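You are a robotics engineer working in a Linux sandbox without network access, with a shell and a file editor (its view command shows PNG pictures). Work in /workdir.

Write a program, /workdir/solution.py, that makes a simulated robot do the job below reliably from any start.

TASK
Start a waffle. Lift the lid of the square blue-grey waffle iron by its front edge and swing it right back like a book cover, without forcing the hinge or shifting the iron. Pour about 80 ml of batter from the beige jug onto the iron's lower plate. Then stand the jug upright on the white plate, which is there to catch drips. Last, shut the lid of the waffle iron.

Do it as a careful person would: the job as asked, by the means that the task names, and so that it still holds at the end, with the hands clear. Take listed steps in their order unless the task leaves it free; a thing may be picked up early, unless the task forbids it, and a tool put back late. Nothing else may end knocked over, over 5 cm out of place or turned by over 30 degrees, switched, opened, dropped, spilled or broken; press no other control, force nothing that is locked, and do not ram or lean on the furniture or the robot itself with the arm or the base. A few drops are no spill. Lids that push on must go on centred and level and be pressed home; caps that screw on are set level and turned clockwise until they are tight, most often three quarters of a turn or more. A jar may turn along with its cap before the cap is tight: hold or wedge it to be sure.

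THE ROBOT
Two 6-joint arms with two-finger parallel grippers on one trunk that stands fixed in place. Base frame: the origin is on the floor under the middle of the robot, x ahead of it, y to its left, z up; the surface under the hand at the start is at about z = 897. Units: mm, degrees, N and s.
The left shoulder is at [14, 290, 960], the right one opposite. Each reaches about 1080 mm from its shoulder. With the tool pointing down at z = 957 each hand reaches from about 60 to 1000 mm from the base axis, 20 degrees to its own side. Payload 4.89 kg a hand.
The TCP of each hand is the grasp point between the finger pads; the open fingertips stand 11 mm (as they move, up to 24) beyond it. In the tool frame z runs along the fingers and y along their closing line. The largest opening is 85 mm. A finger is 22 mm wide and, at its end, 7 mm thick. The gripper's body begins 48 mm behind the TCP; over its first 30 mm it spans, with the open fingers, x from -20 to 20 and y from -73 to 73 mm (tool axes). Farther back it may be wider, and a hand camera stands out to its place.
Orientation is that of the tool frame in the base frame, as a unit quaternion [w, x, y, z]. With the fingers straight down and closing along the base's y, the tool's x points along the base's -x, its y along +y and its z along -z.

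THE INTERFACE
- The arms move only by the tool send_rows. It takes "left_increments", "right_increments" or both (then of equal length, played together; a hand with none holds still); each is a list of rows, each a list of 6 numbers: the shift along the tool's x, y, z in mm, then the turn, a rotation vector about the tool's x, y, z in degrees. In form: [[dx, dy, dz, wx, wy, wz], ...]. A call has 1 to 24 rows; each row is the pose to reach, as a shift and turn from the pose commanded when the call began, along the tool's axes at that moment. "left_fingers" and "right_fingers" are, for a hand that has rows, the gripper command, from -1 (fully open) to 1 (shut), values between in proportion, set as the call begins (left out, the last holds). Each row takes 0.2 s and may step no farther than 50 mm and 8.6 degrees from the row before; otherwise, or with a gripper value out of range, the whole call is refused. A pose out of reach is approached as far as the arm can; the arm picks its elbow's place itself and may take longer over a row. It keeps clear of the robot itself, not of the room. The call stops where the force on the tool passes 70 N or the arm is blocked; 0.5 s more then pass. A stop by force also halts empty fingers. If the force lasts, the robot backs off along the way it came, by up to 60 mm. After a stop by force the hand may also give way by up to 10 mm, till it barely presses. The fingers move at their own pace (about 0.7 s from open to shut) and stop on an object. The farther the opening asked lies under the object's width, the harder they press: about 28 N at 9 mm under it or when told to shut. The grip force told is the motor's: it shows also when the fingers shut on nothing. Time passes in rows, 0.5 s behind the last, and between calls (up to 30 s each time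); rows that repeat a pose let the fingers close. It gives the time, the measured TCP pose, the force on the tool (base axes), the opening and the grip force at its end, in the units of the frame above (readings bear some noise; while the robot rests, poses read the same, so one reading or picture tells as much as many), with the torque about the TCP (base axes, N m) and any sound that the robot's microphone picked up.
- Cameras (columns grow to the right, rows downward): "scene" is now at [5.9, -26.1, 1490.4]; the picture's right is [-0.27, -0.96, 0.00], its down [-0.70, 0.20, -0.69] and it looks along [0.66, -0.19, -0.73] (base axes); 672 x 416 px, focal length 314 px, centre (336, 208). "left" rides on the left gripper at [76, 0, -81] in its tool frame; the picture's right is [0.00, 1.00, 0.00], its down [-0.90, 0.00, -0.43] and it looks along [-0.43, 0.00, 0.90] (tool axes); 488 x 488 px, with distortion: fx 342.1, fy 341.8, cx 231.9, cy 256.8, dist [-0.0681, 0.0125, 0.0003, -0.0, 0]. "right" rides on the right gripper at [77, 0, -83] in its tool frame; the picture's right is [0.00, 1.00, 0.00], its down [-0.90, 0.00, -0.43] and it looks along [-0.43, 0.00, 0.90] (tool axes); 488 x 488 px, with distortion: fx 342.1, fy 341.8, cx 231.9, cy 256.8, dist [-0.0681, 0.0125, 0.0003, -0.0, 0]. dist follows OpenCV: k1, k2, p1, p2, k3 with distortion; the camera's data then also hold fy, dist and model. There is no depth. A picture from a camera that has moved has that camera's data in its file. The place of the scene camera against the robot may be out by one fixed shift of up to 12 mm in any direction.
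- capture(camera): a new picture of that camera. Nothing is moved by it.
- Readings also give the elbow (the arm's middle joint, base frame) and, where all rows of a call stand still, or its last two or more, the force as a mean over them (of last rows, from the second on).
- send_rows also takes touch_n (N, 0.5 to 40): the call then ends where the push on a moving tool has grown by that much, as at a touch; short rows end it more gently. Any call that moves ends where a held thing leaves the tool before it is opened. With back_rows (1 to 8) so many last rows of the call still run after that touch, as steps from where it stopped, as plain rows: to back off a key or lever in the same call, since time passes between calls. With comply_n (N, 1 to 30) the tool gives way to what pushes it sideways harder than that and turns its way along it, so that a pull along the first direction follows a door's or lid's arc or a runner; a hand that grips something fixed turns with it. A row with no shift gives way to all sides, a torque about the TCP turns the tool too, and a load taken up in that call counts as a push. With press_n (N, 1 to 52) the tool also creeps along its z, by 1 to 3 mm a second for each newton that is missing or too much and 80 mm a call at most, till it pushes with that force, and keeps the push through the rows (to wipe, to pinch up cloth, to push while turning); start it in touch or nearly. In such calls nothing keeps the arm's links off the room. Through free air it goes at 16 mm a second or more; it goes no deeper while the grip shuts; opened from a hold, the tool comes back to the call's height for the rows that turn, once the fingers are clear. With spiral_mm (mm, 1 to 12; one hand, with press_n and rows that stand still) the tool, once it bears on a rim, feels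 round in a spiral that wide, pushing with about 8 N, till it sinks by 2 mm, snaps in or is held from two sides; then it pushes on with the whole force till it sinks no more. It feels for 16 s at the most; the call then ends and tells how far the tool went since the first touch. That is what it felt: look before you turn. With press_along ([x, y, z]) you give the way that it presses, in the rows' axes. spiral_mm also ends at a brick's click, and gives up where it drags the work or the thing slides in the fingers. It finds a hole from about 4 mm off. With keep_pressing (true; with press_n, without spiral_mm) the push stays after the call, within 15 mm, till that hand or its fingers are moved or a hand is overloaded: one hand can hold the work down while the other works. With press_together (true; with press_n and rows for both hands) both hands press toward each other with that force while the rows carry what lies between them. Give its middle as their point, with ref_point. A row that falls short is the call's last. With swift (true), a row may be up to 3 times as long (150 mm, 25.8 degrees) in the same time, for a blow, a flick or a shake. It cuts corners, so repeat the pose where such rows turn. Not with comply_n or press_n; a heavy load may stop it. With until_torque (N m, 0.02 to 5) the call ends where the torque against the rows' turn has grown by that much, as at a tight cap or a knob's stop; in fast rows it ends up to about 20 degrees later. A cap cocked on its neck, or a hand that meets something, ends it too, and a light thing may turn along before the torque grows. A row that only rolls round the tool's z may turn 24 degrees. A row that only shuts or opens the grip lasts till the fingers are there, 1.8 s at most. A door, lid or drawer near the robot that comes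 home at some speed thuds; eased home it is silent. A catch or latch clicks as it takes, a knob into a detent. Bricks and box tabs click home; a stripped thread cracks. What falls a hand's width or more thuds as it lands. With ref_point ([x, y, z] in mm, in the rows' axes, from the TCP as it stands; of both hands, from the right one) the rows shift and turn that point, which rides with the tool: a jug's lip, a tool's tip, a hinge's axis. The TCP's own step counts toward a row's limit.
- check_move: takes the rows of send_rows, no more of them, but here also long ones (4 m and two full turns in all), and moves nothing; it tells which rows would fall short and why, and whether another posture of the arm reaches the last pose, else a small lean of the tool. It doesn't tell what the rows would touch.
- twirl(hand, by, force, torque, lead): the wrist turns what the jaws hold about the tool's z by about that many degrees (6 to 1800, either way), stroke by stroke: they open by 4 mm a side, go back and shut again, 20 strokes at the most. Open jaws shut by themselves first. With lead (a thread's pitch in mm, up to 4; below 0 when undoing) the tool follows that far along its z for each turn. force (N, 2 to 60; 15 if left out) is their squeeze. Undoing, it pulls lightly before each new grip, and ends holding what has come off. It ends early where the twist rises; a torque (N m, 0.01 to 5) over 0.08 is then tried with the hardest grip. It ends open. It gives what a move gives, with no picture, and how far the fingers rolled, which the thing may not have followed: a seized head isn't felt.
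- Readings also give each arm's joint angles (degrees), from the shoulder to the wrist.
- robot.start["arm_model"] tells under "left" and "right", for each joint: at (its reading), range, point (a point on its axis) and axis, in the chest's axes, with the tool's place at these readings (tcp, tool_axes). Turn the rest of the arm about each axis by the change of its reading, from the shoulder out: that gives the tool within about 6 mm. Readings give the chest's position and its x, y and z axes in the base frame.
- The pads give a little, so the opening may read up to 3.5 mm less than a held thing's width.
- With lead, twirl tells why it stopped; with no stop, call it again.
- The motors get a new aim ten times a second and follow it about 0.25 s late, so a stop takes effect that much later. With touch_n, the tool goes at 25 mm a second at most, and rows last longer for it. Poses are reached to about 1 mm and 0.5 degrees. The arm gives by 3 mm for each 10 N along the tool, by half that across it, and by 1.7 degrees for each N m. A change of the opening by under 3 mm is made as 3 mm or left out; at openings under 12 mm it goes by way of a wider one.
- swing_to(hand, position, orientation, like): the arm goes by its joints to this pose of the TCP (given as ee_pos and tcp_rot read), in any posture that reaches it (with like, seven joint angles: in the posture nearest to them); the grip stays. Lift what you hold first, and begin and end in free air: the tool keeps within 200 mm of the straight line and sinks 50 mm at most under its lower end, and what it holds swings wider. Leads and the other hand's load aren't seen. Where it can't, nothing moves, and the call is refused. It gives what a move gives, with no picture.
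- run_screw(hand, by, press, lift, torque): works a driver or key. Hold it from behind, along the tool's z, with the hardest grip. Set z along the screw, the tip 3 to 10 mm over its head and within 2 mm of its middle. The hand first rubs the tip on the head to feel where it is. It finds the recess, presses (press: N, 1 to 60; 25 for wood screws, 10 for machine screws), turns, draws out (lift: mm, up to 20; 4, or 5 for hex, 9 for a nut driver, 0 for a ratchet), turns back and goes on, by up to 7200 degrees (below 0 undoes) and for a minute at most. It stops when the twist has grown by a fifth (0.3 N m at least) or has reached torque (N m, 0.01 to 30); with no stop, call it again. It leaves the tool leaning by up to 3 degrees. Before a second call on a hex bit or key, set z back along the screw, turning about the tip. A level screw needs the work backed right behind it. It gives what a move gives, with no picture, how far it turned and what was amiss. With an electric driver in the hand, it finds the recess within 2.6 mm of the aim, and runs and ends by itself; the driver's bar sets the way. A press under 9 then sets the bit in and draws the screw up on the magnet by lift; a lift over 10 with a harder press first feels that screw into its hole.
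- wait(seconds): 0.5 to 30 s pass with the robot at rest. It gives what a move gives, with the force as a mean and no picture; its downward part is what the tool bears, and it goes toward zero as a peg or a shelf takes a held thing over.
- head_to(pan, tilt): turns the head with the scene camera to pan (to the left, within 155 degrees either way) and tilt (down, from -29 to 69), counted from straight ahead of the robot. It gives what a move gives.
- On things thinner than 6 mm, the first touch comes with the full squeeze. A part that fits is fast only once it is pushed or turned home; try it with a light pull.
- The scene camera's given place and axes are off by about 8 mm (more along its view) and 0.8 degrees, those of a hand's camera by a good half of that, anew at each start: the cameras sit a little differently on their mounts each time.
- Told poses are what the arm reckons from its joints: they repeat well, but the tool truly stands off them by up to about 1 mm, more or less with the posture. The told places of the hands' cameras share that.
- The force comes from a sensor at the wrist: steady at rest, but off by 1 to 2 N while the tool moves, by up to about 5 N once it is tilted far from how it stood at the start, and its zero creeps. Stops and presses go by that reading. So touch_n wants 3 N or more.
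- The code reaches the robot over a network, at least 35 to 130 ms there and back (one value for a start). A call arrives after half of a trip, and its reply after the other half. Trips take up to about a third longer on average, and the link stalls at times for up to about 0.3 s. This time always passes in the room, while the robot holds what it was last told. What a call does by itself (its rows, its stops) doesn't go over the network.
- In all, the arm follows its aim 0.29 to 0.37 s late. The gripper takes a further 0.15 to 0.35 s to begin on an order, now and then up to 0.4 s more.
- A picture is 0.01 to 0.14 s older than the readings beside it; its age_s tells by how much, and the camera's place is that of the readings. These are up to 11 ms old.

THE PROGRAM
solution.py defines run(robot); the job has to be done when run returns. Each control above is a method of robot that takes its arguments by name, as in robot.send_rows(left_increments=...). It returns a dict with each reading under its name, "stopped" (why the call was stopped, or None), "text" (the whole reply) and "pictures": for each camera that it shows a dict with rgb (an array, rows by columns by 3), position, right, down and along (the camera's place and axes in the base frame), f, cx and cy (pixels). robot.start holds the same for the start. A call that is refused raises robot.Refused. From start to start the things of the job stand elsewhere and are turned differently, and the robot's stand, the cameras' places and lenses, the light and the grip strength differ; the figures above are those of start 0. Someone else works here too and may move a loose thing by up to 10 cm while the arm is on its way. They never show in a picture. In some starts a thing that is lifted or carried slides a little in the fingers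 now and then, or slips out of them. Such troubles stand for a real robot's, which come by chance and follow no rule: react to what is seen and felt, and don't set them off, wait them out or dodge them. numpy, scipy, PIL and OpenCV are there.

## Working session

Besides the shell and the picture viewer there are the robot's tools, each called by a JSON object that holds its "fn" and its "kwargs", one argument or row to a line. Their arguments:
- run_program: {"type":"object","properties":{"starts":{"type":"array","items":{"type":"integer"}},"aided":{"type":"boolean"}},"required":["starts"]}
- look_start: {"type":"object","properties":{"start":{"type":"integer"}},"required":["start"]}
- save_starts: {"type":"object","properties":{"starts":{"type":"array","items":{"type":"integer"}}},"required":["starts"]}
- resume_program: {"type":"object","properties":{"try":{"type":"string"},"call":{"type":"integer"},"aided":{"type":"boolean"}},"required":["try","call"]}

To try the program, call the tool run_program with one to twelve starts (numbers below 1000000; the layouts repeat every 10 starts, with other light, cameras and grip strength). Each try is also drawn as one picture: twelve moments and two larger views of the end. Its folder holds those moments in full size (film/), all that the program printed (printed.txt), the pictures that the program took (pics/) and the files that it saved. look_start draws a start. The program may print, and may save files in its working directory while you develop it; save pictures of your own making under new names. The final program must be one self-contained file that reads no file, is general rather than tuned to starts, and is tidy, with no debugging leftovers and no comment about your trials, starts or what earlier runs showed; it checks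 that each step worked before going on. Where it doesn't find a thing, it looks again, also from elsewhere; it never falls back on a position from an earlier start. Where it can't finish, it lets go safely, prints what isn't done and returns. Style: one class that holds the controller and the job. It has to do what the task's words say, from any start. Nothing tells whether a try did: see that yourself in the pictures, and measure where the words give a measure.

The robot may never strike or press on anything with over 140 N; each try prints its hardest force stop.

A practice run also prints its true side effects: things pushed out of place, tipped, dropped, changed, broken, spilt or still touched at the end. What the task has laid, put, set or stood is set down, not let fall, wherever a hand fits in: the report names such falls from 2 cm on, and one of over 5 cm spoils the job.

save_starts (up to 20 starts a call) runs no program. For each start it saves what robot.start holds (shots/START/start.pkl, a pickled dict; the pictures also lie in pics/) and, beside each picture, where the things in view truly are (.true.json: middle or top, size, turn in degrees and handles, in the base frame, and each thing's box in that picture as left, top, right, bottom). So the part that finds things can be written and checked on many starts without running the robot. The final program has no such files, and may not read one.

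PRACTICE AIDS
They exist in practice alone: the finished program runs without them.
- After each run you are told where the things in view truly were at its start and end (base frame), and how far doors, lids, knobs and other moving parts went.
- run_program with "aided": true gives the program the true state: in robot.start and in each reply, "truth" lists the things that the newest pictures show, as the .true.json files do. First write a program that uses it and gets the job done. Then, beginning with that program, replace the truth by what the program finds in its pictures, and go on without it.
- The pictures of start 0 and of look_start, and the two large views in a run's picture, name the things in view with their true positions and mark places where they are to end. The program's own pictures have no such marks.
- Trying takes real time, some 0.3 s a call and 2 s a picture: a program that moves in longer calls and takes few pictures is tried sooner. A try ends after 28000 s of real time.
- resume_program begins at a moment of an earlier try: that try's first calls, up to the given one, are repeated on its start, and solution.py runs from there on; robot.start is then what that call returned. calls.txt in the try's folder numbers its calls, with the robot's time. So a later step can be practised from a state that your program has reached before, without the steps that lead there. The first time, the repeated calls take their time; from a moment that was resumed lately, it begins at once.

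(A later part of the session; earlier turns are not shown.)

View /workdir/dev/v.png

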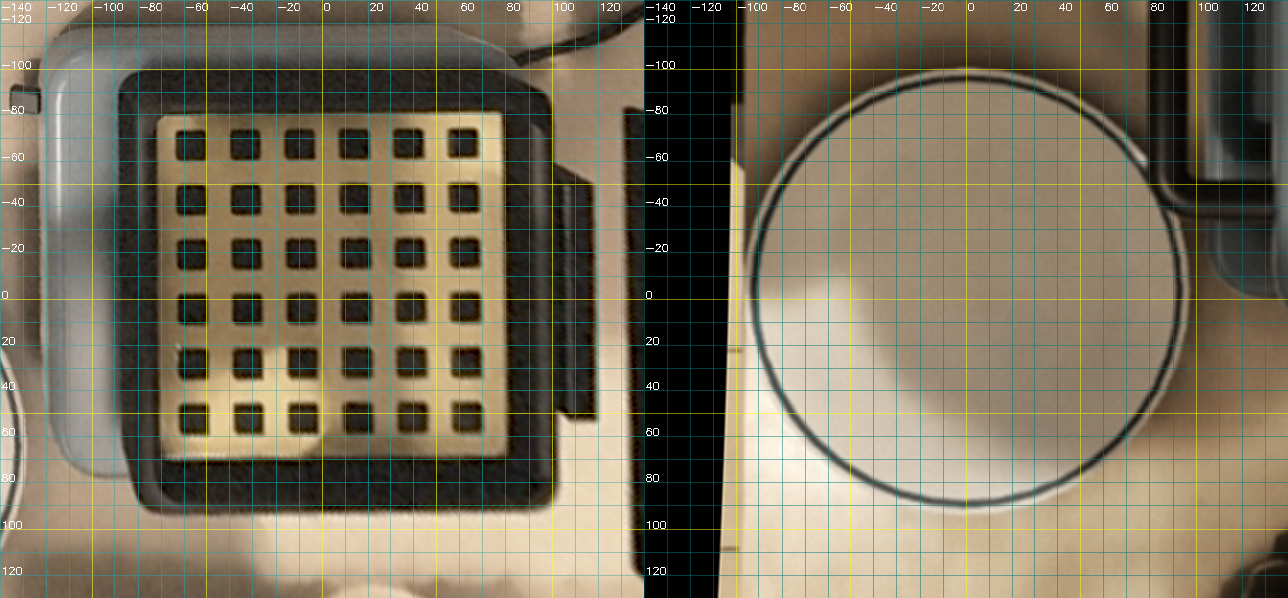

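```bash
cd /workdir; head -12 runs/007_start0/printed.txt | cut -c1-130; cat > dev/p1_head.py <<'E'
"""Start a waffle: open the iron, pour 80 ml of batter, stand the jug on the plate, shut the iron.

Poses are 4x4 matrices in the base frame (mm, degrees). The frames of the things lie on the counter:
the iron's under the middle of its pan with x towards the hinge, the jug's under its axis with x
towards the spout, the plate's under its middle.
"""
from itertools import product

import cv2
import numpy as np
from scipy import ndimage
from scipy.spatial.transform import Rotation

HANDS = ("left", "right")
X, Y, Z = np.eye(3)
COUNTER_Z = 897.0
PORTION_ML = 80.0

# The right arm; the left one is its mirror image.
SHOULDER = np.array([60.0, -420.0, 960.0])
UPPER_ARM, FOREARM, WRIST_SIDE, WRIST_LINK, TOOL_LENGTH = 425.0, 392.0, 134.0, 100.0, 242.0
TOOL_AT_ZERO = np.array([[-1.0, 0, 0], [0, 0, 1], [0, 1, 0]])
JOINT_RANGE = np.array([[-165, 165], [-90, 107], [14, 158], [-60, 235], [18, 162], [-168, 168]], float)
MIRROR = np.diag([1.0, -1, 1, 1])
CAMERA_IN_TOOL = np.array([76.5, 0, -82.0])
SIGHT_IN_TOOL = np.array([-0.233, 0, 0.972])  # a line of sight that passes clear of the fingers

# The things, each in its own frame.
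LID_BAR, LID_HINGE = np.array([-131.0, 0, 83]), np.array([104.0, 0, 70])
LID_OPEN = 100.0
PAN_TOP, PAN_HALF = 64.0, 96.0
JUG_HEIGHT, JUG_RADIUS = 120.0, 52.0
JUG_FLOOR, JUG_BORE = 4.0, (45.5, 49.5)  # inner radius at the floor and at the rim
JUG_BAR, JUG_BAR_LEAN = np.array([-86.5, 0, 68]), 2.5
JUG_SAG = 3.5  # degrees by which the jug droops in the soft pads
CARRY_HEIGHT = 84.0

# Space that the arms leave to the room and to the iron's neighbours: boxes in the iron's frame.
FAR = 3000.0
ROOM = {
    "counter": [((-345, -FAR, -FAR), (FAR, FAR, 0))],
    "wall": [((270, -FAR, 0), (FAR, FAR, FAR)), ((-50, -FAR, 600), (FAR, FAR, FAR))],
    "neighbours": [((-65, -FAR, 0), (FAR, -270, FAR)), ((-105, -FAR, 0), (FAR, -240, 25)),
                   ((-170, 190, 0), (FAR, FAR, 130)), ((-170, 560, 0), (FAR, FAR, 260)),
                   ((-320, 275, 0), (FAR, FAR, 60))],
}


def unit(v):
    v = np.asarray(v, float)
    return v / np.linalg.norm(v, axis=-1, keepdims=True)


def turn(axis, degrees):
    """Rotation matrix, or a stack of them for several angles."""
    return Rotation.from_rotvec(np.radians(np.asarray(degrees, float))[..., None] * axis).as_matrix()


def pose(position=(0, 0, 0), rotation=np.eye(3)):
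    position = np.asarray(position, float)
    T = np.zeros(np.broadcast_shapes(position.shape[:-1], rotation.shape[:-2]) + (4, 4))
    T[..., :3, :3], T[..., :3, 3], T[..., 3, 3] = rotation, position, 1
    return T


def apply(T, points):
    return np.asarray(points, float) @ np.swapaxes(T[..., :3, :3], -1, -2) + T[..., None, :3, 3]


def swung(centre, axis, degrees):
    """The motion that turns about an axis through a given point."""
    return pose(centre, turn(axis, degrees)) @ pose(-np.asarray(centre, float))


def on_counter(x, y, yaw=0.0, height=0.0):
    return pose((x, y, COUNTER_Z + height), turn(Z, yaw))


def heading(vector):
    return np.degrees(np.arctan2(vector[1], vector[0]))


def pointing(azimuth, pitch):
    """Tool orientation: fingers towards the azimuth, pitched down, closing level, camera underneath."""
    return turn(Z, azimuth) @ turn(Y, pitch + 90)


def gap(a, b):
    """Distance and angle between two poses."""
    angle = Rotation.from_matrix(a[:3, :3].T @ b[:3, :3]).magnitude()
    return np.linalg.norm(a[:3, 3] - b[:3, 3]), np.degrees(angle)


def straight(a, b, mm, degrees=4.0):
    """Poses from a to b along a straight line, in steps no longer than those given."""
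    distance, angle = gap(a, b)
    s = np.linspace(0, 1, int(np.ceil(max(distance / mm, angle / degrees, 1))) + 1)[:, None]
    spin = Rotation.from_matrix(a[:3, :3].T @ b[:3, :3]).as_rotvec()
    return pose(a[:3, 3] + s * (b[:3, 3] - a[:3, 3]), a[:3, :3] @ Rotation.from_rotvec(s * spin).as_matrix())


def circle(radius, z, angles):
    a = np.radians(angles)
    return np.stack(np.broadcast_arrays(radius * np.cos(a), radius * np.sin(a), z), -1)


def run(robot):
    WaffleJob(robot).run()


class WaffleJob:
    """The controller and the job. A step that cannot be done raises RuntimeError."""

    def __init__(self, robot):
        self.robot = robot
        self.state = robot.start
        self.aim = {hand: self.tool(hand) for hand in HANDS}
        self.room = self.iron = self.jug = self.plate = None
        self.lid_angle = 0.0
        self.holder = None  # the hand that has the jug
        self.grip = None  # that hand's pose in the jug's frame
        self.mount = {camera: np.zeros(6) for camera in HANDS + ("scene",)}

E
cat > dev/p2_motion.py <<'E'
    # ------------------------------------------------------------------ arm model

    @staticmethod
    def joints(hand, T):
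        """Joint angles for a stack of tool poses; NaN where the pose is out of reach."""
        if hand == "left":
            T = MIRROR @ T @ MIRROR
        wrist = T[:, :3, 3] - TOOL_LENGTH * T[:, :3, 2] - SHOULDER
        radius = np.maximum(np.hypot(wrist[:, 0], wrist[:, 1]), WRIST_SIDE)
        q1 = np.arctan2(wrist[:, 1], wrist[:, 0]) - np.arcsin(WRIST_SIDE / radius)
        M = turn(Z, -np.degrees(q1)) @ T[:, :3, :3] @ TOOL_AT_ZERO.T
        q5 = np.arccos(np.clip(M[:, 1, 1], -1, 1))
        q6 = np.arctan2(-M[:, 1, 0], M[:, 1, 2])
        link = np.arctan2(-M[:, 0, 1], -M[:, 2, 1])
        out = np.sqrt(radius ** 2 - WRIST_SIDE ** 2) - WRIST_LINK * np.cos(link)
        up = wrist[:, 2] + WRIST_LINK * np.sin(link)
        cosine = (out ** 2 + up ** 2 - UPPER_ARM ** 2 - FOREARM ** 2) / (2 * UPPER_ARM * FOREARM)
        q3 = np.arccos(np.where(np.abs(cosine) <= 1, cosine, np.nan))
        q2 = np.arctan2(out, up) - np.arctan2(FOREARM * np.sin(q3), UPPER_ARM + FOREARM * np.cos(q3))
        return np.degrees(np.stack([q1, q2, q3, q2 + q3 - link, q5, q6], 1))

    @staticmethod
    def forward(hand, q):
        """Tool poses, and the centres and radii of spheres that cover the arm, for a stack of joint angles."""
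        link_frame = turn(Y, q[:, 1] + q[:, 2] - q[:, 3])
        link = link_frame @ X
        elbow = turn(Y, q[:, 1]) @ (UPPER_ARM * Z)
        wrist = elbow + turn(Y, q[:, 1] + q[:, 2]) @ (FOREARM * Z)
        balls = [(s * elbow + 138 * Y, 58) for s in np.linspace(0, 1, 7)] + [(elbow + 70 * Y, 62), (elbow, 60)]
        balls += [(elbow + s * (wrist - elbow) + 7 * Y, 45) for s in np.linspace(0.15, 0.85, 6)]
        balls += [(wrist - 12 * Y, 47), (wrist + 60 * Y, 45)]
        balls += [(wrist + WRIST_SIDE * Y + s * link, 47) for s in (-15, 45)]
        base = pose(SHOULDER, turn(Z, q[:, 0]))
        centres = apply(base, np.stack([centre for centre, _ in balls], 1))
        rotation = link_frame @ turn(X, -q[:, 4]) @ turn(Y, q[:, 5]) @ TOOL_AT_ZERO
        T = base @ pose(wrist + WRIST_SIDE * Y + WRIST_LINK * link, rotation) @ pose(TOOL_LENGTH * Z)
        if hand == "left":
            T, centres = MIRROR @ T @ MIRROR, centres * (1, -1, 1)
        return T, centres, np.array([radius for _, radius in balls], float)

    def bodies(self, hand, T, width):
        """Spheres (centres, radii) for the arm, the gripper's body and the fingers along a path."""
        _, arm, arm_radii = self.forward(hand, self.joints(hand, T))
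        body = np.array([(0, 0, z, 45) for z in (-100, -145, -190, -230, -262)]
                        + [(80, 0, -92, 32), (45, 0, -110, 28), (0, 0, -70, 28)], float)
        fingers = np.array([(0, side * (width / 2 * share + y), z, radius) for side in (1, -1)
                            for share, y, z, radius in ((1, 4, 10, 13), (1, 9, -15, 15), (0.5, 32, -45, 22),
                                                        (0.3, 35, -72, 22))])
        return {"arm": (arm, arm_radii), "hand": (apply(T, body[:, :3]), body[:, 3]),
                "fingers": (apply(T, fingers[:, :3]), fingers[:, 3])}

    @staticmethod
    def jug_spheres(jug):
        points = np.vstack([circle(r, z, np.arange(0, 360, 30)) for r, z in ((45, 4), (47, 60), (48, 116))]
                           + [[(62, 0, 116), (-89, 0, 40), (-89, 0, 100)]])
        return apply(jug, points), np.full(len(points), 5.0)

    # ------------------------------------------------------------------ clearance

    def solids(self):
        """What stands about: name -> list of (frame, low corner, high corner, corner radius)."""
        solids = {}
        if self.room is None:
            return {"counter": [(on_counter(0, 0), (300, -FAR, -FAR), (FAR, FAR, 150), 0),
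                                (on_counter(0, 0), (620, -FAR, -FAR), (FAR, FAR, FAR), 0)]}
        for name, boxes in ROOM.items():
            solids[name] = [(self.room, low, high, 0) for low, high in boxes]
        lid = self.iron @ swung(LID_HINGE, Y, self.lid_angle)
        solids["iron"] = [(self.iron, (-128, -100, 0), (115, 100, 40), 0),
                          (self.iron, (-PAN_HALF, -PAN_HALF, 0), (115, PAN_HALF, PAN_TOP), 0)]
        solids["lid"] = [(lid, (-96, -96, 64), (110, 96, 100), 0), (lid, (-139, -55, 75), (-96, 55, 91), 0)]
        if self.plate is not None:
            solids["plate"] = [(self.plate, (0, 0, 0), (0, 0, 21), 103)]
        if self.jug is not None and self.holder is None:
            solids["jug"] = [(self.jug, (0, 0, 0), (0, 0, JUG_HEIGHT), JUG_RADIUS),
                             (self.jug, (-89, 0, 24), (60, 0, 110), 6)]
        return solids

    @staticmethod
    def solid_distance(solid, centres, radii):
        frame, low, high, rounding = solid
        local = (centres - frame[:3, 3]) @ frame[:3, :3]
        beyond = np.maximum(np.maximum(low - local, local - high), 0)
        level = np.maximum(np.hypot(beyond[..., 0], beyond[..., 1]) - rounding, 0)
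        return (np.hypot(level, beyond[..., 2]) - radii).min()

    @staticmethod
    def sphere_distance(a, b):
        return (np.linalg.norm(a[0][:, :, None] - b[0][:, None], axis=-1) - a[1][:, None] - b[1]).min()

    def clearance(self, hand, path, width=45.0, touching=(), grip=None, other=None):
        """The least free space in mm along a path of tool poses; -inf if the arm cannot follow it.

        touching names the solids that the fingers, or the jug held with grip, are meant to reach.
        other is the pose of the other hand, if not its present one."""
        path = np.reshape(path, (-1, 4, 4))
        q = self.joints(hand, path)
        if not np.all((q > JOINT_RANGE[:, 0]) & (q < JOINT_RANGE[:, 1])) or np.any(np.abs(np.diff(q[:, 5])) > 170):
            return -np.inf
        parts = self.bodies(hand, path, width)
        if grip is not None:
            parts["jug"] = self.jug_spheres(path @ np.linalg.inv(grip))
        far_hand = self.other(hand)
        far_pose = (self.aim[far_hand] if other is None else other)[None]
        far_parts = list(self.bodies(far_hand, far_pose, 85).values())
        if self.holder == far_hand:
            far_parts.append(self.jug_spheres(far_pose @ np.linalg.inv(self.grip)))
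        own_arm = parts["arm"][0][:, :-4], parts["arm"][1][:-4]
        trunk = (np.eye(4), (-200, -110, 0), (110, 110, 1700), 0)
        free = []
        for part, spheres in parts.items():
            for name, solids in self.solids().items():
                if part == "jug" and name == "jug" or part in ("fingers", "jug") and name in touching:
                    continue
                if part == "hand" and name in touching and name in ("jug", "lid"):
                    continue
                allowance = -15 if part == "arm" else 10 if part == "jug" else 0
                free += [self.solid_distance(solid, *spheres) + allowance for solid in solids]
            free += [self.sphere_distance(spheres, far) - 20 for far in far_parts]
            free.append(self.solid_distance(trunk, *spheres))
            if part != "arm":
                free.append(self.sphere_distance(spheres, own_arm) + 15)
        return min(free)

    # ------------------------------------------------------------------ motion

    @staticmethod
    def other(hand):
        return HANDS[hand == "left"]

    def tool(self, hand):
        w, x, y, z = self.state[hand + "_tcp_rot"]
        return pose(self.state[hand + "_ee_pos"], Rotation.from_quat([x, y, z, w]).as_matrix())

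    def width(self, hand):
        return self.state[hand + "_grip_width"]

    def follow(self, hand, path, width=None, bound=False, **options):
        """Run through tool poses, one per row. Returns why the motion was stopped, or None.

        A hand that is bound to the lid goes on from its last aim rather than from its measured pose."""
        for first in range(0, len(path), 24):
            part = np.asarray(path[first:first + 24])
            origin = self.aim[hand] if bound or first else self.tool(hand)
            steps = np.linalg.inv(origin) @ part
            rows = np.hstack([steps[:, :3, 3], np.degrees(Rotation.from_matrix(steps[:, :3, :3]).as_rotvec())])
            call = {hand + "_increments": rows.round(3).tolist()}
            if width is not None:
                call[hand + "_fingers"] = float(np.clip(1 - width / 42.5, -1, 1))
            self.state = self.robot.send_rows(**call, **options)
            if self.state["stopped"]:
                self.aim[hand] = self.tool(hand)
                return self.state["stopped"]
            self.aim[hand] = part[-1]
        return None

    def drive(self, hand, path, **options):
        """Follow a path on which nothing is to be met."""
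        stop = self.follow(hand, path, **options)
        distance, angle = gap(self.tool(hand), path[-1])
        if stop or distance > 12 or angle > 4:
            raise RuntimeError(f"the {hand} arm did not get through: {stop or 'it fell short'}")

    def set_fingers(self, hand, width):
        self.follow(hand, [self.aim[hand]] * 3, width=width, bound=True)

    def pause(self, seconds):
        self.state = self.robot.wait(seconds=seconds)

    def joint_route(self, hand, poses):
        """Tool poses along straight lines in joint space through the given poses."""
        corners = self.joints(hand, np.array(poses))
        if np.isnan(corners).any():
            return None
        q = np.vstack([np.linspace(a, b, int(np.abs(b - a).max()) + 2) for a, b in zip(corners, corners[1:])])
        T = self.forward(hand, q)[0]
        shift = np.linalg.norm(np.diff(T[:, :3, 3], axis=0), axis=1)
        spin = Rotation.from_matrix(np.swapaxes(T[:-1, :3, :3], 1, 2) @ T[1:, :3, :3]).magnitude()
        rows = np.r_[0, np.cumsum(np.maximum(shift / 36, np.degrees(spin) / 7))]
        marks = np.linspace(0, rows[-1], int(np.ceil(rows[-1])) + 1)
        return self.forward(hand, np.stack([np.interp(marks, rows, column) for column in q.T], 1))[0]

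    def travel(self, hand, goal, width=None):
        """Take an empty hand through free air, by a detour if that leaves more room."""
        start = self.tool(hand)
        if max(gap(start, goal)) < 1:
            return self.set_fingers(hand, width) if width is not None else None
        span = max(self.width(hand), width or 0)
        enough = min(35, self.clearance(hand, start, span) - 3, self.clearance(hand, goal, span) - 3)
        offsets = [None, (0, 0, 70), (-40, 0, 150), (-110, 0, 60), (-60, 0, 240)]
        detours = sorted(product((False, True), range(5), range(5)), key=lambda d: 3 * d[0] + d[1] + d[2])
        best, most = None, -np.inf
        for by_park, leave, arrive in detours:
            poses = [start] + ([pose(offsets[leave]) @ start] if leave else [])
            poses += [self.park_pose(hand)] * by_park + ([pose(offsets[arrive]) @ goal] if arrive else []) + [goal]
            path = self.joint_route(hand, poses)
            free = -np.inf if path is None else self.clearance(hand, path[1:], span)
            if free > most:
                best, most = path, free
            if most >= max(enough, 3):
                break
        if most < min(enough, 0) or best is None:
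            raise RuntimeError(f"no free way for the {hand} arm")
        self.drive(hand, list(best[1:]) + [goal], width=width)

    @staticmethod
    def park_pose(hand):
        side = 1 if hand == "left" else -1
        return pose((270, side * 470, 1270), pointing(0, 90))

    def park(self, hand):
        self.travel(hand, self.park_pose(hand))

    def viewpoint(self, hands, target, distances, pitches, azimuths, other=None):
        """The best (clearance, hand, tool pose) from which a hand camera sees a point, preferring early options."""
        best = (-np.inf, -np.inf, None, None)
        for hand, distance, pitch, azimuth in product(hands, distances, pitches, azimuths):
            rotation = pointing(azimuth, pitch)
            T = pose(target - rotation @ (CAMERA_IN_TOOL + distance * SIGHT_IN_TOOL), rotation)
            free = self.clearance(hand, T, 85, other=other)
            merit = (min(free, 30) - 0.02 * abs(azimuth - azimuths[0]) - 0.3 * abs(pitch - pitches[0])
                     - 0.1 * abs(distance - distances[0]))
            if merit > best[0]:
                best = (merit, free, hand, T)
        return best[1:]

    def go_and_look(self, hands, target, distances, pitches, azimuths):
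        """Point a hand camera at a target. Returns the hand."""
        free, hand, T = self.viewpoint(hands, target, distances, pitches, azimuths)
        if free < 5:
            raise RuntimeError("no free place to look from")
        self.travel(hand, T, width=85)
        return hand

E
cat > dev/p4_job.py <<'E'
    # ------------------------------------------------------------------ the lid

    def lid_path(self, style, angles):
        """Tool poses that hold the lid's bar at these lid angles. The round bar turns between the pads."""
        shut_pitch, skew, camera_side, along = style
        angles = np.asarray(angles, float)
        pitch = np.interp(angles, (15, 75), (shut_pitch, 32))
        bar = swung(LID_HINGE, Y, angles) @ np.r_[LID_BAR + along * Y, 1]
        rotation = turn(Y, pitch) @ turn(Z, skew) @ pointing(0, 0) @ turn(Z, 90 * camera_side)
        return self.iron @ pose(bar[..., :3], rotation)

    def plan_lid(self):
        """The hand and the style of grip that swing the lid with most room to spare."""
        best = (-np.inf, -np.inf, None, None)
        for hand in HANDS:
            for style in product((35, 48, 60), (0, 25, -25), (1, -1), (0, 15, -15)):
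                cost = 0.2 * (style[0] - 35) + 0.2 * abs(style[1]) + 0.2 * abs(style[3])
                if 30 - cost <= best[0]:
                    continue
                arc = self.lid_path(style, np.linspace(0, LID_OPEN, 11))
                path = np.vstack([arc[:1] @ pose(-70 * Z), arc, arc[-1:] @ pose(-70 * Z)])
                free = self.clearance(hand, path, 40, ("lid", "iron"), other=self.park_pose(self.other(hand)))
                if min(free, 30) - cost > best[0]:
                    best = (min(free, 30) - cost, free, hand, style)
        if best[1] < 0:
            raise RuntimeError("the lid's handle cannot be reached")
        return best[2:]

    def take_lid(self):
        """Close a hand on the lid's bar. Returns the hand and the style of its grip."""
        for _ in range(4):
            hand, style = self.plan_lid()
            self.park(self.other(hand))
            self.travel(hand, self.lid_path(style, self.lid_angle) @ pose(-70 * Z), width=42)
            if not self.confirm_iron(hand):
                self.find_again("iron")
                continue
            goal = self.lid_path(style, self.lid_angle)
            self.drive(hand, straight(self.tool(hand), goal @ pose(-45 * Z), 15)[1:])
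            if not self.follow(hand, straight(self.tool(hand), goal, 5)[1:], touch_n=6):
                self.set_fingers(hand, 0)
                if 11 < self.width(hand) < 20:
                    return hand, style
            self.back_off(hand, 42)
            self.find_again("iron")
        raise RuntimeError("the lid's handle could not be gripped")

    def back_off(self, hand, width, distance=70):
        """Open the fingers and draw them straight back."""
        self.set_fingers(hand, width)
        here = self.tool(hand)
        self.follow(hand, straight(here, here @ pose(-distance * Z), 10)[1:])

    def swing_lid(self, opening):
        """Open or shut the lid, and see that it stays so."""
        wanted = LID_OPEN if opening else 0.0
        for _ in range(3):
            hand, style = self.take_lid()
            near, end = (92.0, 97.5) if opening else (5.0, -3.0)
            sweep = np.linspace(self.lid_angle, near, int(abs(near - self.lid_angle) / 2) + 2)[1:]
            if not self.follow(hand, self.lid_path(style, sweep), bound=True, touch_n=None):
                creep = np.linspace(near, end, int(abs(end - near) / 0.35))[1:]
                self.follow(hand, self.lid_path(style, creep), bound=True, touch_n=4)
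            self.back_off(hand, 34)
            self.lid_angle = wanted
            self.check_lid(hand)
            if abs(self.lid_angle - wanted) < 3:
                self.lid_angle = wanted
                return
        raise RuntimeError(f"the lid stands at {self.lid_angle:.0f} degrees")

    # ------------------------------------------------------------------ the jug

    @staticmethod
    def loop_grip(side, slant, pitch):
        """Tool pose in the jug's frame with one finger through the handle, so that the pads bear the jug's moment."""
        rotation = turn(Y, -JUG_BAR_LEAN) @ pointing(side * (90 - slant), pitch)
        return pose(JUG_BAR, rotation) @ pose(-2 * Z)

    @staticmethod
    def upright(grip, position, azimuth):
        """Jug poses, upright at a position and turned so that the hand that holds it points towards an azimuth."""
        return pose(position, turn(Z, np.asarray(azimuth) - heading(grip[:3, 2])))

    def carry_path(self, grip, start, goal, rows=None):
        """Tool poses that carry the jug, upright and with a soft start and end, between two tool poses."""
        a, b = (T @ np.linalg.inv(grip) for T in (start, goal))
        azimuths = heading(start[:3, 2]), heading(goal[:3, 2])
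        if rows is None:
            rows = int(max(gap(a, b)[0] / 13, abs(azimuths[1] - azimuths[0]) / 3.5, gap(start, goal)[0] / 16)) + 4
        s = (1 - np.cos(np.linspace(0, np.pi, rows + 1)[1:])) / 2
        position = a[:3, 3] + s[:, None] * (b[:3, 3] - a[:3, 3])
        return self.upright(grip, position, azimuths[0] + s * (azimuths[1] - azimuths[0])) @ grip

    def pour_path(self, grip, azimuth, tilts):
        """Tool poses that tilt the jug with its lip just short of the pan's middle and its wall clear of the pan."""
        tilts = np.atleast_1d(np.asarray(tilts, float))
        facing = self.upright(grip, np.zeros(3), azimuth)[:3, :3]
        to_edge = PAN_HALF / np.abs(self.iron[:3, :2].T @ facing[:, 0]).max() - 12
        angle = np.radians(np.maximum(tilts, 1))
        height = CARRY_HEIGHT + np.minimum(JUG_HEIGHT * np.cos(angle), to_edge / np.tan(angle))
        lip = self.iron[:3, 3] - 18 * facing[:, 0] + height[:, None] * Z
        return pose(lip, facing @ turn(Y, tilts)) @ pose((-JUG_RADIUS, 0, -JUG_HEIGHT)) @ grip

    def plan_pour(self, hand, grip, start):
        """The best (merit, hand azimuth) for pouring, coming from a tool pose."""
        options = []
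        for azimuth in range(-75, 76, 15):
            tilting = self.pour_path(grip, azimuth, np.linspace(0, 85, 7))
            path = np.vstack([self.carry_path(grip, start, tilting[0], 6), tilting])
            free = self.clearance(hand, path, 12, ("iron",), grip, self.park_pose(self.other(hand)))
            options.append((min(free, 35) - 0.02 * abs(azimuth - heading(start[:3, 2])), azimuth))
        return max(options)

    def plan_placing(self, hand, grip, start):
        """The best (merit, tool pose) with the jug standing on the plate, coming from a tool pose."""
        options = []
        for azimuth in range(-90, 91, 15):
            T = self.upright(grip, self.plate[:3, 3] + 5 * Z, azimuth) @ grip
            over = pose((CARRY_HEIGHT - 5) * Z) @ T
            path = np.vstack([self.carry_path(grip, start, over, 5), [T], [T @ pose(-70 * Z)]])
            other = self.park_pose(self.other(hand))
            free = min(self.clearance(hand, path[:-1], 30, ("counter", "plate"), grip, other),
                       self.clearance(hand, path[-1], 30, ("jug",), None, other))
            handle = (T @ np.linalg.inv(grip) @ np.r_[JUG_BAR, 1])[:3]
            room_at_lid = np.linalg.norm(handle - apply(self.iron, [LID_BAR - 60 * X])[0])
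            merit = min(free, 20) + 0.05 * min(room_at_lid, 150) - 0.02 * abs(azimuth - heading(start[:3, 2]))
            options.append((merit, free, T))
        return max(options, key=lambda option: option[0])[1:]

    def plan_jug(self):
        """The hand and the grip with which the jug can be picked up, poured from and put on the plate."""
        best = (0.0, None, None)
        for slant, pitch, side, hand in product((15, 30, 0), (42,), (1, -1), HANDS):
            grip = self.loop_grip(side, slant, pitch)
            cost = 0.3 * abs(slant - 15)
            T = self.jug @ grip
            before, lifted = T @ pose(-65 * Z), pose(CARRY_HEIGHT * Z) @ T
            other = self.park_pose(self.other(hand))
            free = min(self.clearance(hand, [pose(70 * Z) @ before, before, T, lifted], 32, ("jug",), None, other) + 10,
                       35)
            if free - cost > best[0]:
                free = min(free, self.plan_pour(hand, grip, lifted)[0])
            if free - cost > best[0]:
                free = min(free, self.plan_placing(hand, grip, lifted)[0] + 10)
            if free - cost > best[0]:
                best = (free - cost, hand, grip)
        if best[1] is None:
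            raise RuntimeError("the jug's handle cannot be reached")
        return best[1:]

    def take_jug(self):
        """Grip the jug through its handle and lift it."""
        for _ in range(5):
            hand, grip = self.plan_jug()
            self.park(self.other(hand))
            self.travel(hand, self.jug @ grip @ pose(-65 * Z), width=32)
            if not self.confirm_jug(hand):
                self.find_again("jug")
                continue
            goal = self.jug @ grip
            self.drive(hand, straight(self.tool(hand), goal @ pose(-48 * Z), 12)[1:])
            if not self.follow(hand, straight(self.tool(hand), goal, 4)[1:], touch_n=4):
                self.set_fingers(hand, 0)
                if 8 < self.width(hand) < 17:
                    self.holder, self.grip = hand, swung(JUG_BAR, Y, -JUG_SAG) @ grip
                    lifted = pose(CARRY_HEIGHT * Z) @ self.jug @ self.grip
                    self.carry(straight(goal, pose(15 * Z) @ self.jug @ self.grip, 3)[1:])
                    self.carry(self.carry_path(self.grip, self.aim[hand], lifted))
                    return
            self.back_off(hand, 32)
            self.find_again("jug")
        raise RuntimeError("the jug's handle could not be gripped")

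    def carry(self, path):
        """Follow a path with the jug, and see that it is still held."""
        self.drive(self.holder, path)
        if self.width(self.holder) < 6:
            raise RuntimeError("the jug has slipped from the fingers")

    def plan_gauging(self):
        """A tool pose for holding the jug in the open, and one from which the other hand looks straight into it."""
        hand, start = self.holder, self.aim[self.holder]
        watcher = self.other(hand)
        best = (0.0, None, None)
        for side, azimuth in product((0, -100, 100), (0, 30, -30, 60, -60)):
            cost = 0.03 * abs(side) + 0.02 * abs(azimuth - heading(start[:3, 2]))
            if 25 - cost <= best[0]:
                continue
            spot = apply(self.room, [(-235, side, CARRY_HEIGHT)])[0]
            T = self.upright(self.grip, spot, azimuth) @ self.grip
            free = min(25, self.clearance(hand, self.carry_path(self.grip, start, T, 5), 12, (), self.grip),
                       self.plan_pour(hand, self.grip, T)[0])
            if free - cost > best[0]:
                room, _, view = self.viewpoint([watcher], spot + JUG_HEIGHT * Z, (165,), (103.5,),
                                               (0, 30, -30, 60, -60, 90, -90, 120, -120, 150, -150), other=T)
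                if min(free, room) - cost > best[0]:
                    best = (min(free, room) - cost, T, view)
        if best[1] is None:
            raise RuntimeError("no place to look into the jug")
        return best[1:]

    def gauge(self, place, view):
        """Show the jug to the other hand's camera. Returns the ml in it and renews the knowledge of the grip."""
        hand, watcher = self.holder, self.other(self.holder)
        self.carry(self.carry_path(self.grip, self.aim[hand], place))
        self.travel(watcher, view, width=85)
        volume = self.read_level(watcher)
        self.park(watcher)
        return volume

    @staticmethod
    def volume_below(level):
        """The ml in the upright jug at a level above its foot."""
        low, high = np.interp((JUG_FLOOR, level), (JUG_FLOOR, JUG_HEIGHT), JUG_BORE)
        return np.pi * (level - JUG_FLOOR) * (low * low + low * high + high * high) / 3000

    @staticmethod
    def tilt_that_keeps(volume):
        """The tilt at which just this many ml stay behind the lip."""
        tilts = np.arange(88.0, 0, -0.5)
        z = np.linspace(JUG_FLOOR, JUG_HEIGHT, 200)
        radius = np.interp(z, (JUG_FLOOR, JUG_HEIGHT), JUG_BORE)
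        shore = np.clip((JUG_BORE[1] - (JUG_HEIGHT - z) / np.tan(np.radians(tilts))[:, None]) / radius, -1, 1)
        area = radius ** 2 * (np.arccos(shore) - shore * np.sqrt(1 - shore ** 2))
        return float(np.interp(volume, area.mean(1) * (JUG_HEIGHT - JUG_FLOOR) / 1000, tilts))

    def pour_once(self, onset, tilt):
        """Tilt the jug over the pan, slowly from where the batter reaches the lip, let it run, and right the jug."""
        hand = self.holder
        merit, azimuth = self.plan_pour(hand, self.grip, self.aim[hand])
        if merit < 0:
            raise RuntimeError("the pan cannot be reached with the jug")
        self.carry(self.carry_path(self.grip, self.aim[hand], self.pour_path(self.grip, azimuth, 0)[0]))
        ease = (1 - np.cos(np.linspace(0, np.pi, 25)[1:])) / 2
        dry = min(onset, tilt) - 6
        self.carry(self.pour_path(self.grip, azimuth, dry * ease))
        self.carry(self.pour_path(self.grip, azimuth, np.linspace(dry, tilt, 25)[1:]))
        self.pause(7)
        self.note("pouring", tilt)
        self.carry(self.pour_path(self.grip, azimuth, tilt - 20 * ease[1::2]))
        self.carry(self.pour_path(self.grip, azimuth, (tilt - 20) * (1 - ease)))

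    def pour(self):
        """Pour the portion in a first, short helping and then the rest, gauging the jug in between."""
        place, view = self.plan_gauging()
        full = left = self.gauge(place, view)
        excess, helping = 0.0, 0.65 * PORTION_ML
        for _ in range(5):
            tilt = self.tilt_that_keeps(left - helping) + excess
            self.pour_once(self.tilt_that_keeps(left), tilt)
            before, left = left, self.gauge(place, view)
            print(f"poured {full - left:.0f} ml of {full:.0f} ml")
            helping = PORTION_ML - (full - left)
            if helping < 7:
                return
            excess = tilt - self.tilt_that_keeps(left) if before - left > 5 else excess + 2
        raise RuntimeError(f"only {full - left:.0f} ml came out")

    def place_jug(self):
        """Stand the jug on the middle of the plate and let go."""
        hand = self.holder
        self.confirm_plate()
        free, T = self.plan_placing(hand, self.grip, self.aim[hand])
        if free < 0:
            raise RuntimeError("the plate cannot be reached with the jug")
        self.carry(self.carry_path(self.grip, self.aim[hand], pose((CARRY_HEIGHT - 5) * Z) @ T))
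        self.carry(self.carry_path(self.grip, self.aim[hand], pose(14 * Z) @ T))
        self.set_down(pose(-10 * Z) @ T)
        self.check_jug_on_plate()

    def set_down(self, lowest):
        """Lower the jug till its weight is taken, and draw the finger out of the handle."""
        hand = self.holder
        self.follow(hand, straight(self.tool(hand), lowest, 1.2)[1:], touch_n=4.5)
        self.note("landed")
        self.jug = self.tool(hand) @ np.linalg.inv(self.grip)
        self.holder = None
        self.back_off(hand, 30)

    # ------------------------------------------------------------------ the job

    def open_lid(self):
        self.inspect("iron")
        self.swing_lid(opening=True)

    def pour_batter(self):
        self.inspect("jug")
        self.take_jug()
        self.pour()

    def shut_lid(self):
        self.swing_lid(opening=False)

    def run(self):
        steps = [("find the iron, the jug and the plate", self.survey), ("open the lid", self.open_lid),
                 ("pour the batter", self.pour_batter), ("stand the jug on the plate", self.place_jug),
                 ("shut the lid", self.shut_lid)]
        for index, (name, step) in enumerate(steps):
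            step()
            self.note(name)
        for hand in HANDS:
            self.park(hand)
E
cat > dev/p3_truth.py <<'E'
    # ---- aided stand-ins for the vision
    def true(self, name):
        for t in self.state.get('truth') or []:
            if t['name'] == name: return t
    def true_pose(self, what):
        if what == 'iron':
            t = self.true('waffle iron'); return on_counter(t['centre'][0] + 5, t['centre'][1], t['yaw'] + 90)
        if what == 'plate':
            t = self.true('side plate'); return on_counter(*t['centre'][:2])
        t = self.true('batter jug')
        R = turn(Z, t['yaw']) @ turn(Y, t['tilt'])
        return pose(np.array(t['centre']) - R @ [-21, 0, 60], R)
    def snap(self, cam, tag):
        import pickle
        r = self.robot.capture(camera=cam)
        self.count = getattr(self, 'count', 0) + 1
        self.state['truth'] = r.get('truth')
        pickle.dump({'pic': r['pictures'][cam], 'cam': cam, 'truth': r.get('truth'), 'tool': {h: self.tool(h) for h in HANDS}, 'width': {h: self.width(h) for h in HANDS},
                     'holder': self.holder, 'grip': self.grip, 'lid': self.lid_angle}, open(f'{self.count:02d}_{tag}.pkl', 'wb'))
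    def note(self, *a):
        j, l, i, p = [self.true(n) for n in ('batter jug', 'waffle iron lid', 'waffle iron', 'side plate')]
        print(round(self.state['t']), *a, 'jug', j and (j['centre'], j['yaw'], j['tilt']), 'lid', l and l['now'], 'iron', i and (i['centre'][:2], i['yaw']), 'plate', p and p['centre'][:2])
    def survey(self):
        for hand in HANDS: self.park(hand)
        self.state = self.robot.head_to(pan=0, tilt=45)
        self.snap('scene', 'survey')
        self.room = self.iron = self.true_pose('iron'); self.jug = self.true_pose('jug'); self.plate = self.true_pose('plate')
    def inspect(self, what):
        if what == 'iron':
            hand = self.go_and_look(HANDS, apply(self.iron, [(-45, 0, 90)])[0], (330,), (70, 60), (0, 20, -20))
        else:
            for h in HANDS: self.park(h)
            hand = self.go_and_look(HANDS, self.jug[:3, 3] + JUG_HEIGHT * Z, (230, 200), (103.5, 90), (0, 30, -30, 60, -60))
        self.snap(hand, what + 'top')
        setattr(self, what, self.true_pose(what))
    def find_again(self, what):
        self.note('again', what)
        for hand in HANDS: self.park(hand)
        self.snap('scene', 'again')
        setattr(self, what, self.true_pose(what))
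        self.inspect(what)
    def confirm_iron(self, hand):
        self.snap(hand, 'ironpre'); self.note('ironpre', hand)
        return gap(self.iron, self.true_pose('iron'))[0] < 5
    def check_lid(self, hand):
        self.snap(hand, 'ironpost'); self.lid_angle = self.true('waffle iron lid')['now']
    def confirm_jug(self, hand):
        self.snap(hand, 'jugpre'); self.note('jugpre', hand)
        return gap(self.jug, self.true_pose('jug'))[0] < 5
    def read_level(self, watcher):
        self.pause(1.5)
        self.snap(watcher, 'level'); self.snap(self.holder, 'held'); self.snap('scene', 'heldscene'); self.note('level', np.round(self.state[self.holder + '_mean force'], 1))
        self.levels = getattr(self, 'levels', [260, 208, 180])
        return self.levels.pop(0)
    def confirm_plate(self):
        self.plate = self.true_pose('plate')
    def check_jug_on_plate(self):
        for h in HANDS: self.park(h)
        self.jug = self.true_pose('jug')
        self.snap('scene', 'placed')
        self.inspect('jug')

E
cat > dev/build.sh <<'E'
#!/bin/bash
cd /workdir; cat dev/p1_head.py dev/p2_motion.py dev/$1 dev/p4_job.py > solution.py; python3 -m py_compile solution.py
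E
chmod +x dev/build.sh; dev/build.sh p3_truth.py
cat > dev/fake.py <<'E'
"""kinematic dry run of the planner on the saved layouts"""
import sys,json,pickle,time,os; sys.path.insert(0,'/workdir')
import numpy as np
import solution as S
from solution import *
class Fake:
    def __init__(s,n):
        s.start=pickle.load(open(f'/workdir/shots/{n}/start.pkl','rb')); s.start.pop('pictures')
        th={}
        for c in ['scene','left','right']:
            for t in json.load(open(f'/workdir/shots/{n}/pics/000_{c}.true.json'))['things']: th[t['name']]=t
        s.th=th; s.start['truth']=list(th.values()); s.st=dict(s.start); s.calls=0
    def send_rows(s,**k):
        s.calls+=1
        for h in HANDS:
            if h+'_increments' in k:
                rows=np.array(k[h+'_increments']); w,x,y,z=s.st[h+'_tcp_rot']
                T=pose(s.st[h+'_ee_pos'],Rotation.from_quat([x,y,z,w]).as_matrix())
                P=[T]+[T@pose(r[:3],Rotation.from_rotvec(np.radians(r[3:])).as_matrix()) for r in rows]
                for a,b in zip(P,P[1:]):
                    g=gap(a,b); assert g[0]<=50 and g[1]<=8.6,g
                q=Rotation.from_matrix(P[-1][:3,:3]).as_quat()
                s.st[h+'_ee_pos']=P[-1][:3,3]; s.st[h+'_tcp_rot']=[q[3],*q[:3]]; s.st['t']+=0.2*len(rows)+0.5
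                if h+'_fingers' in k: s.st[h+'_grip_width']=max(13,(1-k[h+'_fingers'])*42.5)
                s.st[h+'_mean force']=[0,0,0]
        return dict(s.st)
    def head_to(s,**k): return dict(s.st)
    def wait(s,**k): return dict(s.st)
class Dry(WaffleJob):
    def snap(s,*a): pass
    def note(s,*a): pass
    def check_lid(s,h): pass
    def check_jug_on_plate(s):
        for h in HANDS: s.park(h)
    def plan_lid(s):
        r=super().plan_lid(); print('  lid',r); return r
    def plan_jug(s):
        r=super().plan_jug(); print('  jug',r[0],round(heading(r[1][:3,2])),round(heading((s.jug@r[1])[:3,2])), 'pour',np.round(s.plan_pour(r[0],r[1],pose(84*Z)@s.jug@r[1]))); return r
    def plan_gauging(s):
        r=super().plan_gauging(); print('  gauge',r[0][:3,3].round(),round(heading(r[0][:3,2])),r[1][:3,3].round()); return r
if __name__=='__main__':
  S.print=lambda *a:None
  for n in range(10):
    t=time.time(); f=Fake(n); print(n)
    try: Dry(f).run()
    except RuntimeError as e: print('  FAIL',e)
    print('  ',f.calls,round(f.st['t']),round(time.time()-t,1))
E
python3 dev/fake.py
```

```text
[ 15.36151547  10.13340711  80.22400621 108.49561569  76.8611412
 -34.75656097]
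0 116.3 [0.81, -0.21, -6.55] [0.16, -0.1, -0.03] 12.0 ([715.0, 138.0, 1035.0], -90.0, 2)
20 121.4 [1.32, 0.2, -7.03] [0.16, -0.06, -0.06] 12.0 ([715.0, 154.0, 1058.0], -90.0, 19)
20 123.0 [1.34, 0.23, -7.04] [0.17, -0.09, -0.03] 11.7 ([715.0, 155.0, 1058.0], -90.0, 19)
20 125.5 [1.31, 0.22, -7.02] [0.15, -0.09, -0.07] 11.7 ([715.0, 154.0, 1058.0], -90.0, 19)
40 130.6 [1.88, 0.32, -6.26] [0.11, 0.06, -0.01] 11.7 ([715.0, 160.0, 1067.0], -90.0, 39)
40 132.2 [1.88, 0.33, -6.3] [0.14, 0.07, 0.03] 11.7 ([715.0, 160.0, 1067.0], -90.0, 39)
40 134.7 [1.88, 0.32, -6.29] [0.12, 0.06, 0.01] 11.7 ([715.0, 160.0, 1067.0], -90.0, 39)
48 138.2 [1.62, 0.26, -6.44] [0.12, 0.02, 0.03] 11.7 ([715.0, 159.0, 1059.0], -90.0, 47)
48 139.8 [1.65, 0.26, -6.38] [0.1, 0.03, 0.01] 11.7 ([715.0, 159.0, 1059.0], -90.0, 47)
48 142.3 [1.64, 0.28, -6.37] [0.09, 0.05, 0.0] 11.7 ([715.0, 159.0, 1059.0], -90.0, 47)
0
  lid ('left', (35, 0, 1, 0))
  jug left 58 -42 pour [24.  0.]
  gauge [ 473.  137. 1050.] -30 [ 536.   50. 1168.]
  lid ('right', (48, 0, -1, -15))
   60 204 3.1
1
  lid ('left', (35, 0, 1, 0))
  jug left 73 -33 pour [24. 15.]
  gauge [ 545.  186. 1050.] -30 [ 579.   72. 1168.]
  lid ('left', (60, 0, 1, 0))
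   59 204 3.1
2
  lid ('left', (35, 0, 1, 0))
  jug left -73 -134 pour [ 22. -60.]
  gauge [ 445.  -14. 1050.] -60 [ 586.    0. 1168.]
  lid ('left', (60, 0, -1, 0))
   58 200 3.4
3
  lid ('left', (35, 0, 1, 0))
  jug left 73 -29 pour [24. 15.]
  gauge [ 495.  136. 1050.] -30 [ 536.   50. 1168.]
  lid ('left', (48, 0, -1, -15))
   59 201 3.5
4
  lid ('left', (35, 0, 1, 0))
  jug right -73 49 pour [1. 0.]
  gauge [ 495.   14. 1050.] 30 [ 536.  100. 1168.]
  lid ('left', (60, 0, -1, 0))
   57 195 3.5
5
  lid ('left', (35, 0, 1, 0))
  jug right -73 28 pour [1. 0.]
  gauge [ 495.   14. 1050.] 30 [ 536.  100. 1168.]
  lid ('left', (60, 25, 1, -15))
   58 198 3.5
6
  lid ('left', (35, 0, 1, 0))
  jug left -73 -59 pour [ 14. -75.]
  gauge [ 395.   86. 1050.] -60 [ 536.  100. 1168.]
  lid ('left', (60, 0, -1, 0))
   59 200 2.7
7
  lid ('left', (48, 0, 1, 0))
  jug left -73 -83 pour [ 14. -75.]
  gauge [ 395.  -14. 1050.] -60 [ 536.    0. 1168.]
  lid ('left', (60, 0, -1, 0))
   58 195 3.5
8
  lid ('left', (48, 0, 1, 0))
  jug left 73 -47 pour [23. 15.]
  gauge [ 586.  118. 1050.] -60 [ 579.   22. 1168.]
  lid ('left', (48, 0, -1, -15))
   61 205 2.8
9
  lid ('left', (35, 0, 1, 0))
  jug left 73 -57 pour [23. 15.]
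  gauge [ 586.  168. 1050.] -60 [ 579.   72. 1168.]
  lid ('left', (60, 0, 1, 0))
   62 208 2.6
```

```bash
cd /workdir; cat > dev/dbg.py <<'E'
import sys; sys.path.insert(0,'/workdir/dev')
from fake import *
def why(J,hand,path,width,touching=(),grip=None,other=None):
    path=np.reshape(path,(-1,4,4)); q=J.joints(hand,path)
    bad=~((q>JOINT_RANGE[:,0])&(q<JOINT_RANGE[:,1]))
    if bad.any():
        i,j=np.argwhere(bad)[0]; return f'row{i} q{j+1}={q[i,j]:.0f}'
    parts=J.bodies(hand,path,width)
    if grip is not None: parts['jug']=J.jug_spheres(path@np.linalg.inv(grip))
    out=[]
    for part,sp in parts.items():
        for name,sol in J.solids().items():
            if part=='jug' and name=='jug' or part in('fingers','jug') and name in touching or part=='hand' and name in touching and name in('jug','lid'): continue
            out.append((round(min(J.solid_distance(s,*sp) for s in sol)),part,name))
    return round(J.clearance(hand,path,width,touching,grip,other)),sorted(out)[:2]
if __name__=='__main__':
  for n in (2,4,6):
    J=Dry(Fake(n)); J.survey(); J.lid_angle=100
    for side in (1,-1):
      for hand in HANDS:
        g=J.loop_grip(side,15,42); T=J.jug@g; b=T@pose(-65*Z); o=J.park_pose(J.other(hand))
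        print(n,side,hand,why(J,hand,[b,T],32,('jug',),None,o))
        if n==4:
          for az in range(-60,61,30): print('      ',az,why(J,hand,J.pour_path(g,az,np.linspace(0,85,7)),12,('iron',),g,o))
E
python3 dev/dbg.py
```

```text
2 1 left (11, [(43, 'hand', 'counter'), (46, 'fingers', 'plate')])
2 1 right (43, [(43, 'hand', 'counter'), (46, 'fingers', 'plate')])
2 -1 left (14, [(14, 'hand', 'iron'), (19, 'hand', 'plate')])
2 -1 right row0 q6=173
4 1 left row0 q2=nan
       -60 (-8, [(-8, 'hand', 'neighbours'), (-5, 'jug', 'lid')])
       -30 (-8, [(-8, 'hand', 'neighbours'), (22, 'fingers', 'neighbours')])
       0 row6 q5=164
       30 (27, [(27, 'hand', 'neighbours'), (53, 'jug', 'neighbours')])
       60 row5 q2=nan
4 1 right row0 q6=173
       -60 row0 q2=nan
       -30 row0 q2=nan
       0 (-24, [(-1, 'arm', 'neighbours'), (19, 'hand', 'neighbours')])
       30 (-47, [(-32, 'arm', 'neighbours'), (27, 'hand', 'neighbours')])
       60 (-62, [(-47, 'arm', 'neighbours'), (21, 'hand', 'neighbours')])
4 -1 left row0 q2=nan
       -60 (86, [(76, 'jug', 'counter'), (88, 'hand', 'lid')])
       -30 row6 q5=16
       0 (10, [(25, 'arm', 'neighbours'), (57, 'hand', 'jug')])
       30 (6, [(7, 'hand', 'neighbours'), (21, 'arm', 'neighbours')])
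       60 row0 q2=nan
4 -1 right (38, [(38, 'hand', 'counter'), (49, 'fingers', 'counter')])
       -60 row2 q3=7
       -30 row5 q2=nan
       0 (4, [(57, 'hand', 'jug'), (65, 'fingers', 'neighbours')])
       30 (7, [(7, 'hand', 'neighbours'), (31, 'jug', 'lid')])
       60 (-62, [(-47, 'arm', 'neighbours'), (-45, 'hand', 'neighbours')])
6 1 left row0 q2=nan
6 1 right (38, [(38, 'hand', 'counter'), (49, 'fingers', 'counter')])
6 -1 left (38, [(38, 'hand', 'counter'), (49, 'fingers', 'counter')])
6 -1 right (38, [(38, 'hand', 'counter'), (49, 'fingers', 'counter')])
```

```bash
cd /workdir; sed -i 's/np.linspace(0, 85, 7)/np.linspace(0, 78, 7)/; s/for azimuth in range(-75, 76, 15):/for azimuth in range(-80, 81, 10):/; s/product((15, 30, 0), (42,), (1, -1), HANDS)/product((15, 28, 0), (42, 34), (1, -1), HANDS)/; s/cost = 0.3 \* abs(slant - 15)/cost = 0.4 * abs(slant - 15) + 0.5 * (42 - pitch)/' dev/p4_job.py; dev/build.sh p3_truth.py; python3 dev/fake.py | grep jug
```

```text
  jug left 60 -40 pour [24.  0.]
  jug left 73 -33 pour [24. 10.]
  jug left -73 -134 pour [ 22. -70.]
  jug left 73 -29 pour [24. 10.]
  jug right -73 49 pour [ 1. 10.]
  jug right -73 28 pour [ 2. 10.]
  jug left -73 -59 pour [ 15. -80.]
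  jug left -73 -83 pour [ 14. -80.]
  jug left 73 -47 pour [23. 10.]
  jug left 73 -57 pour [23. 10.]
```

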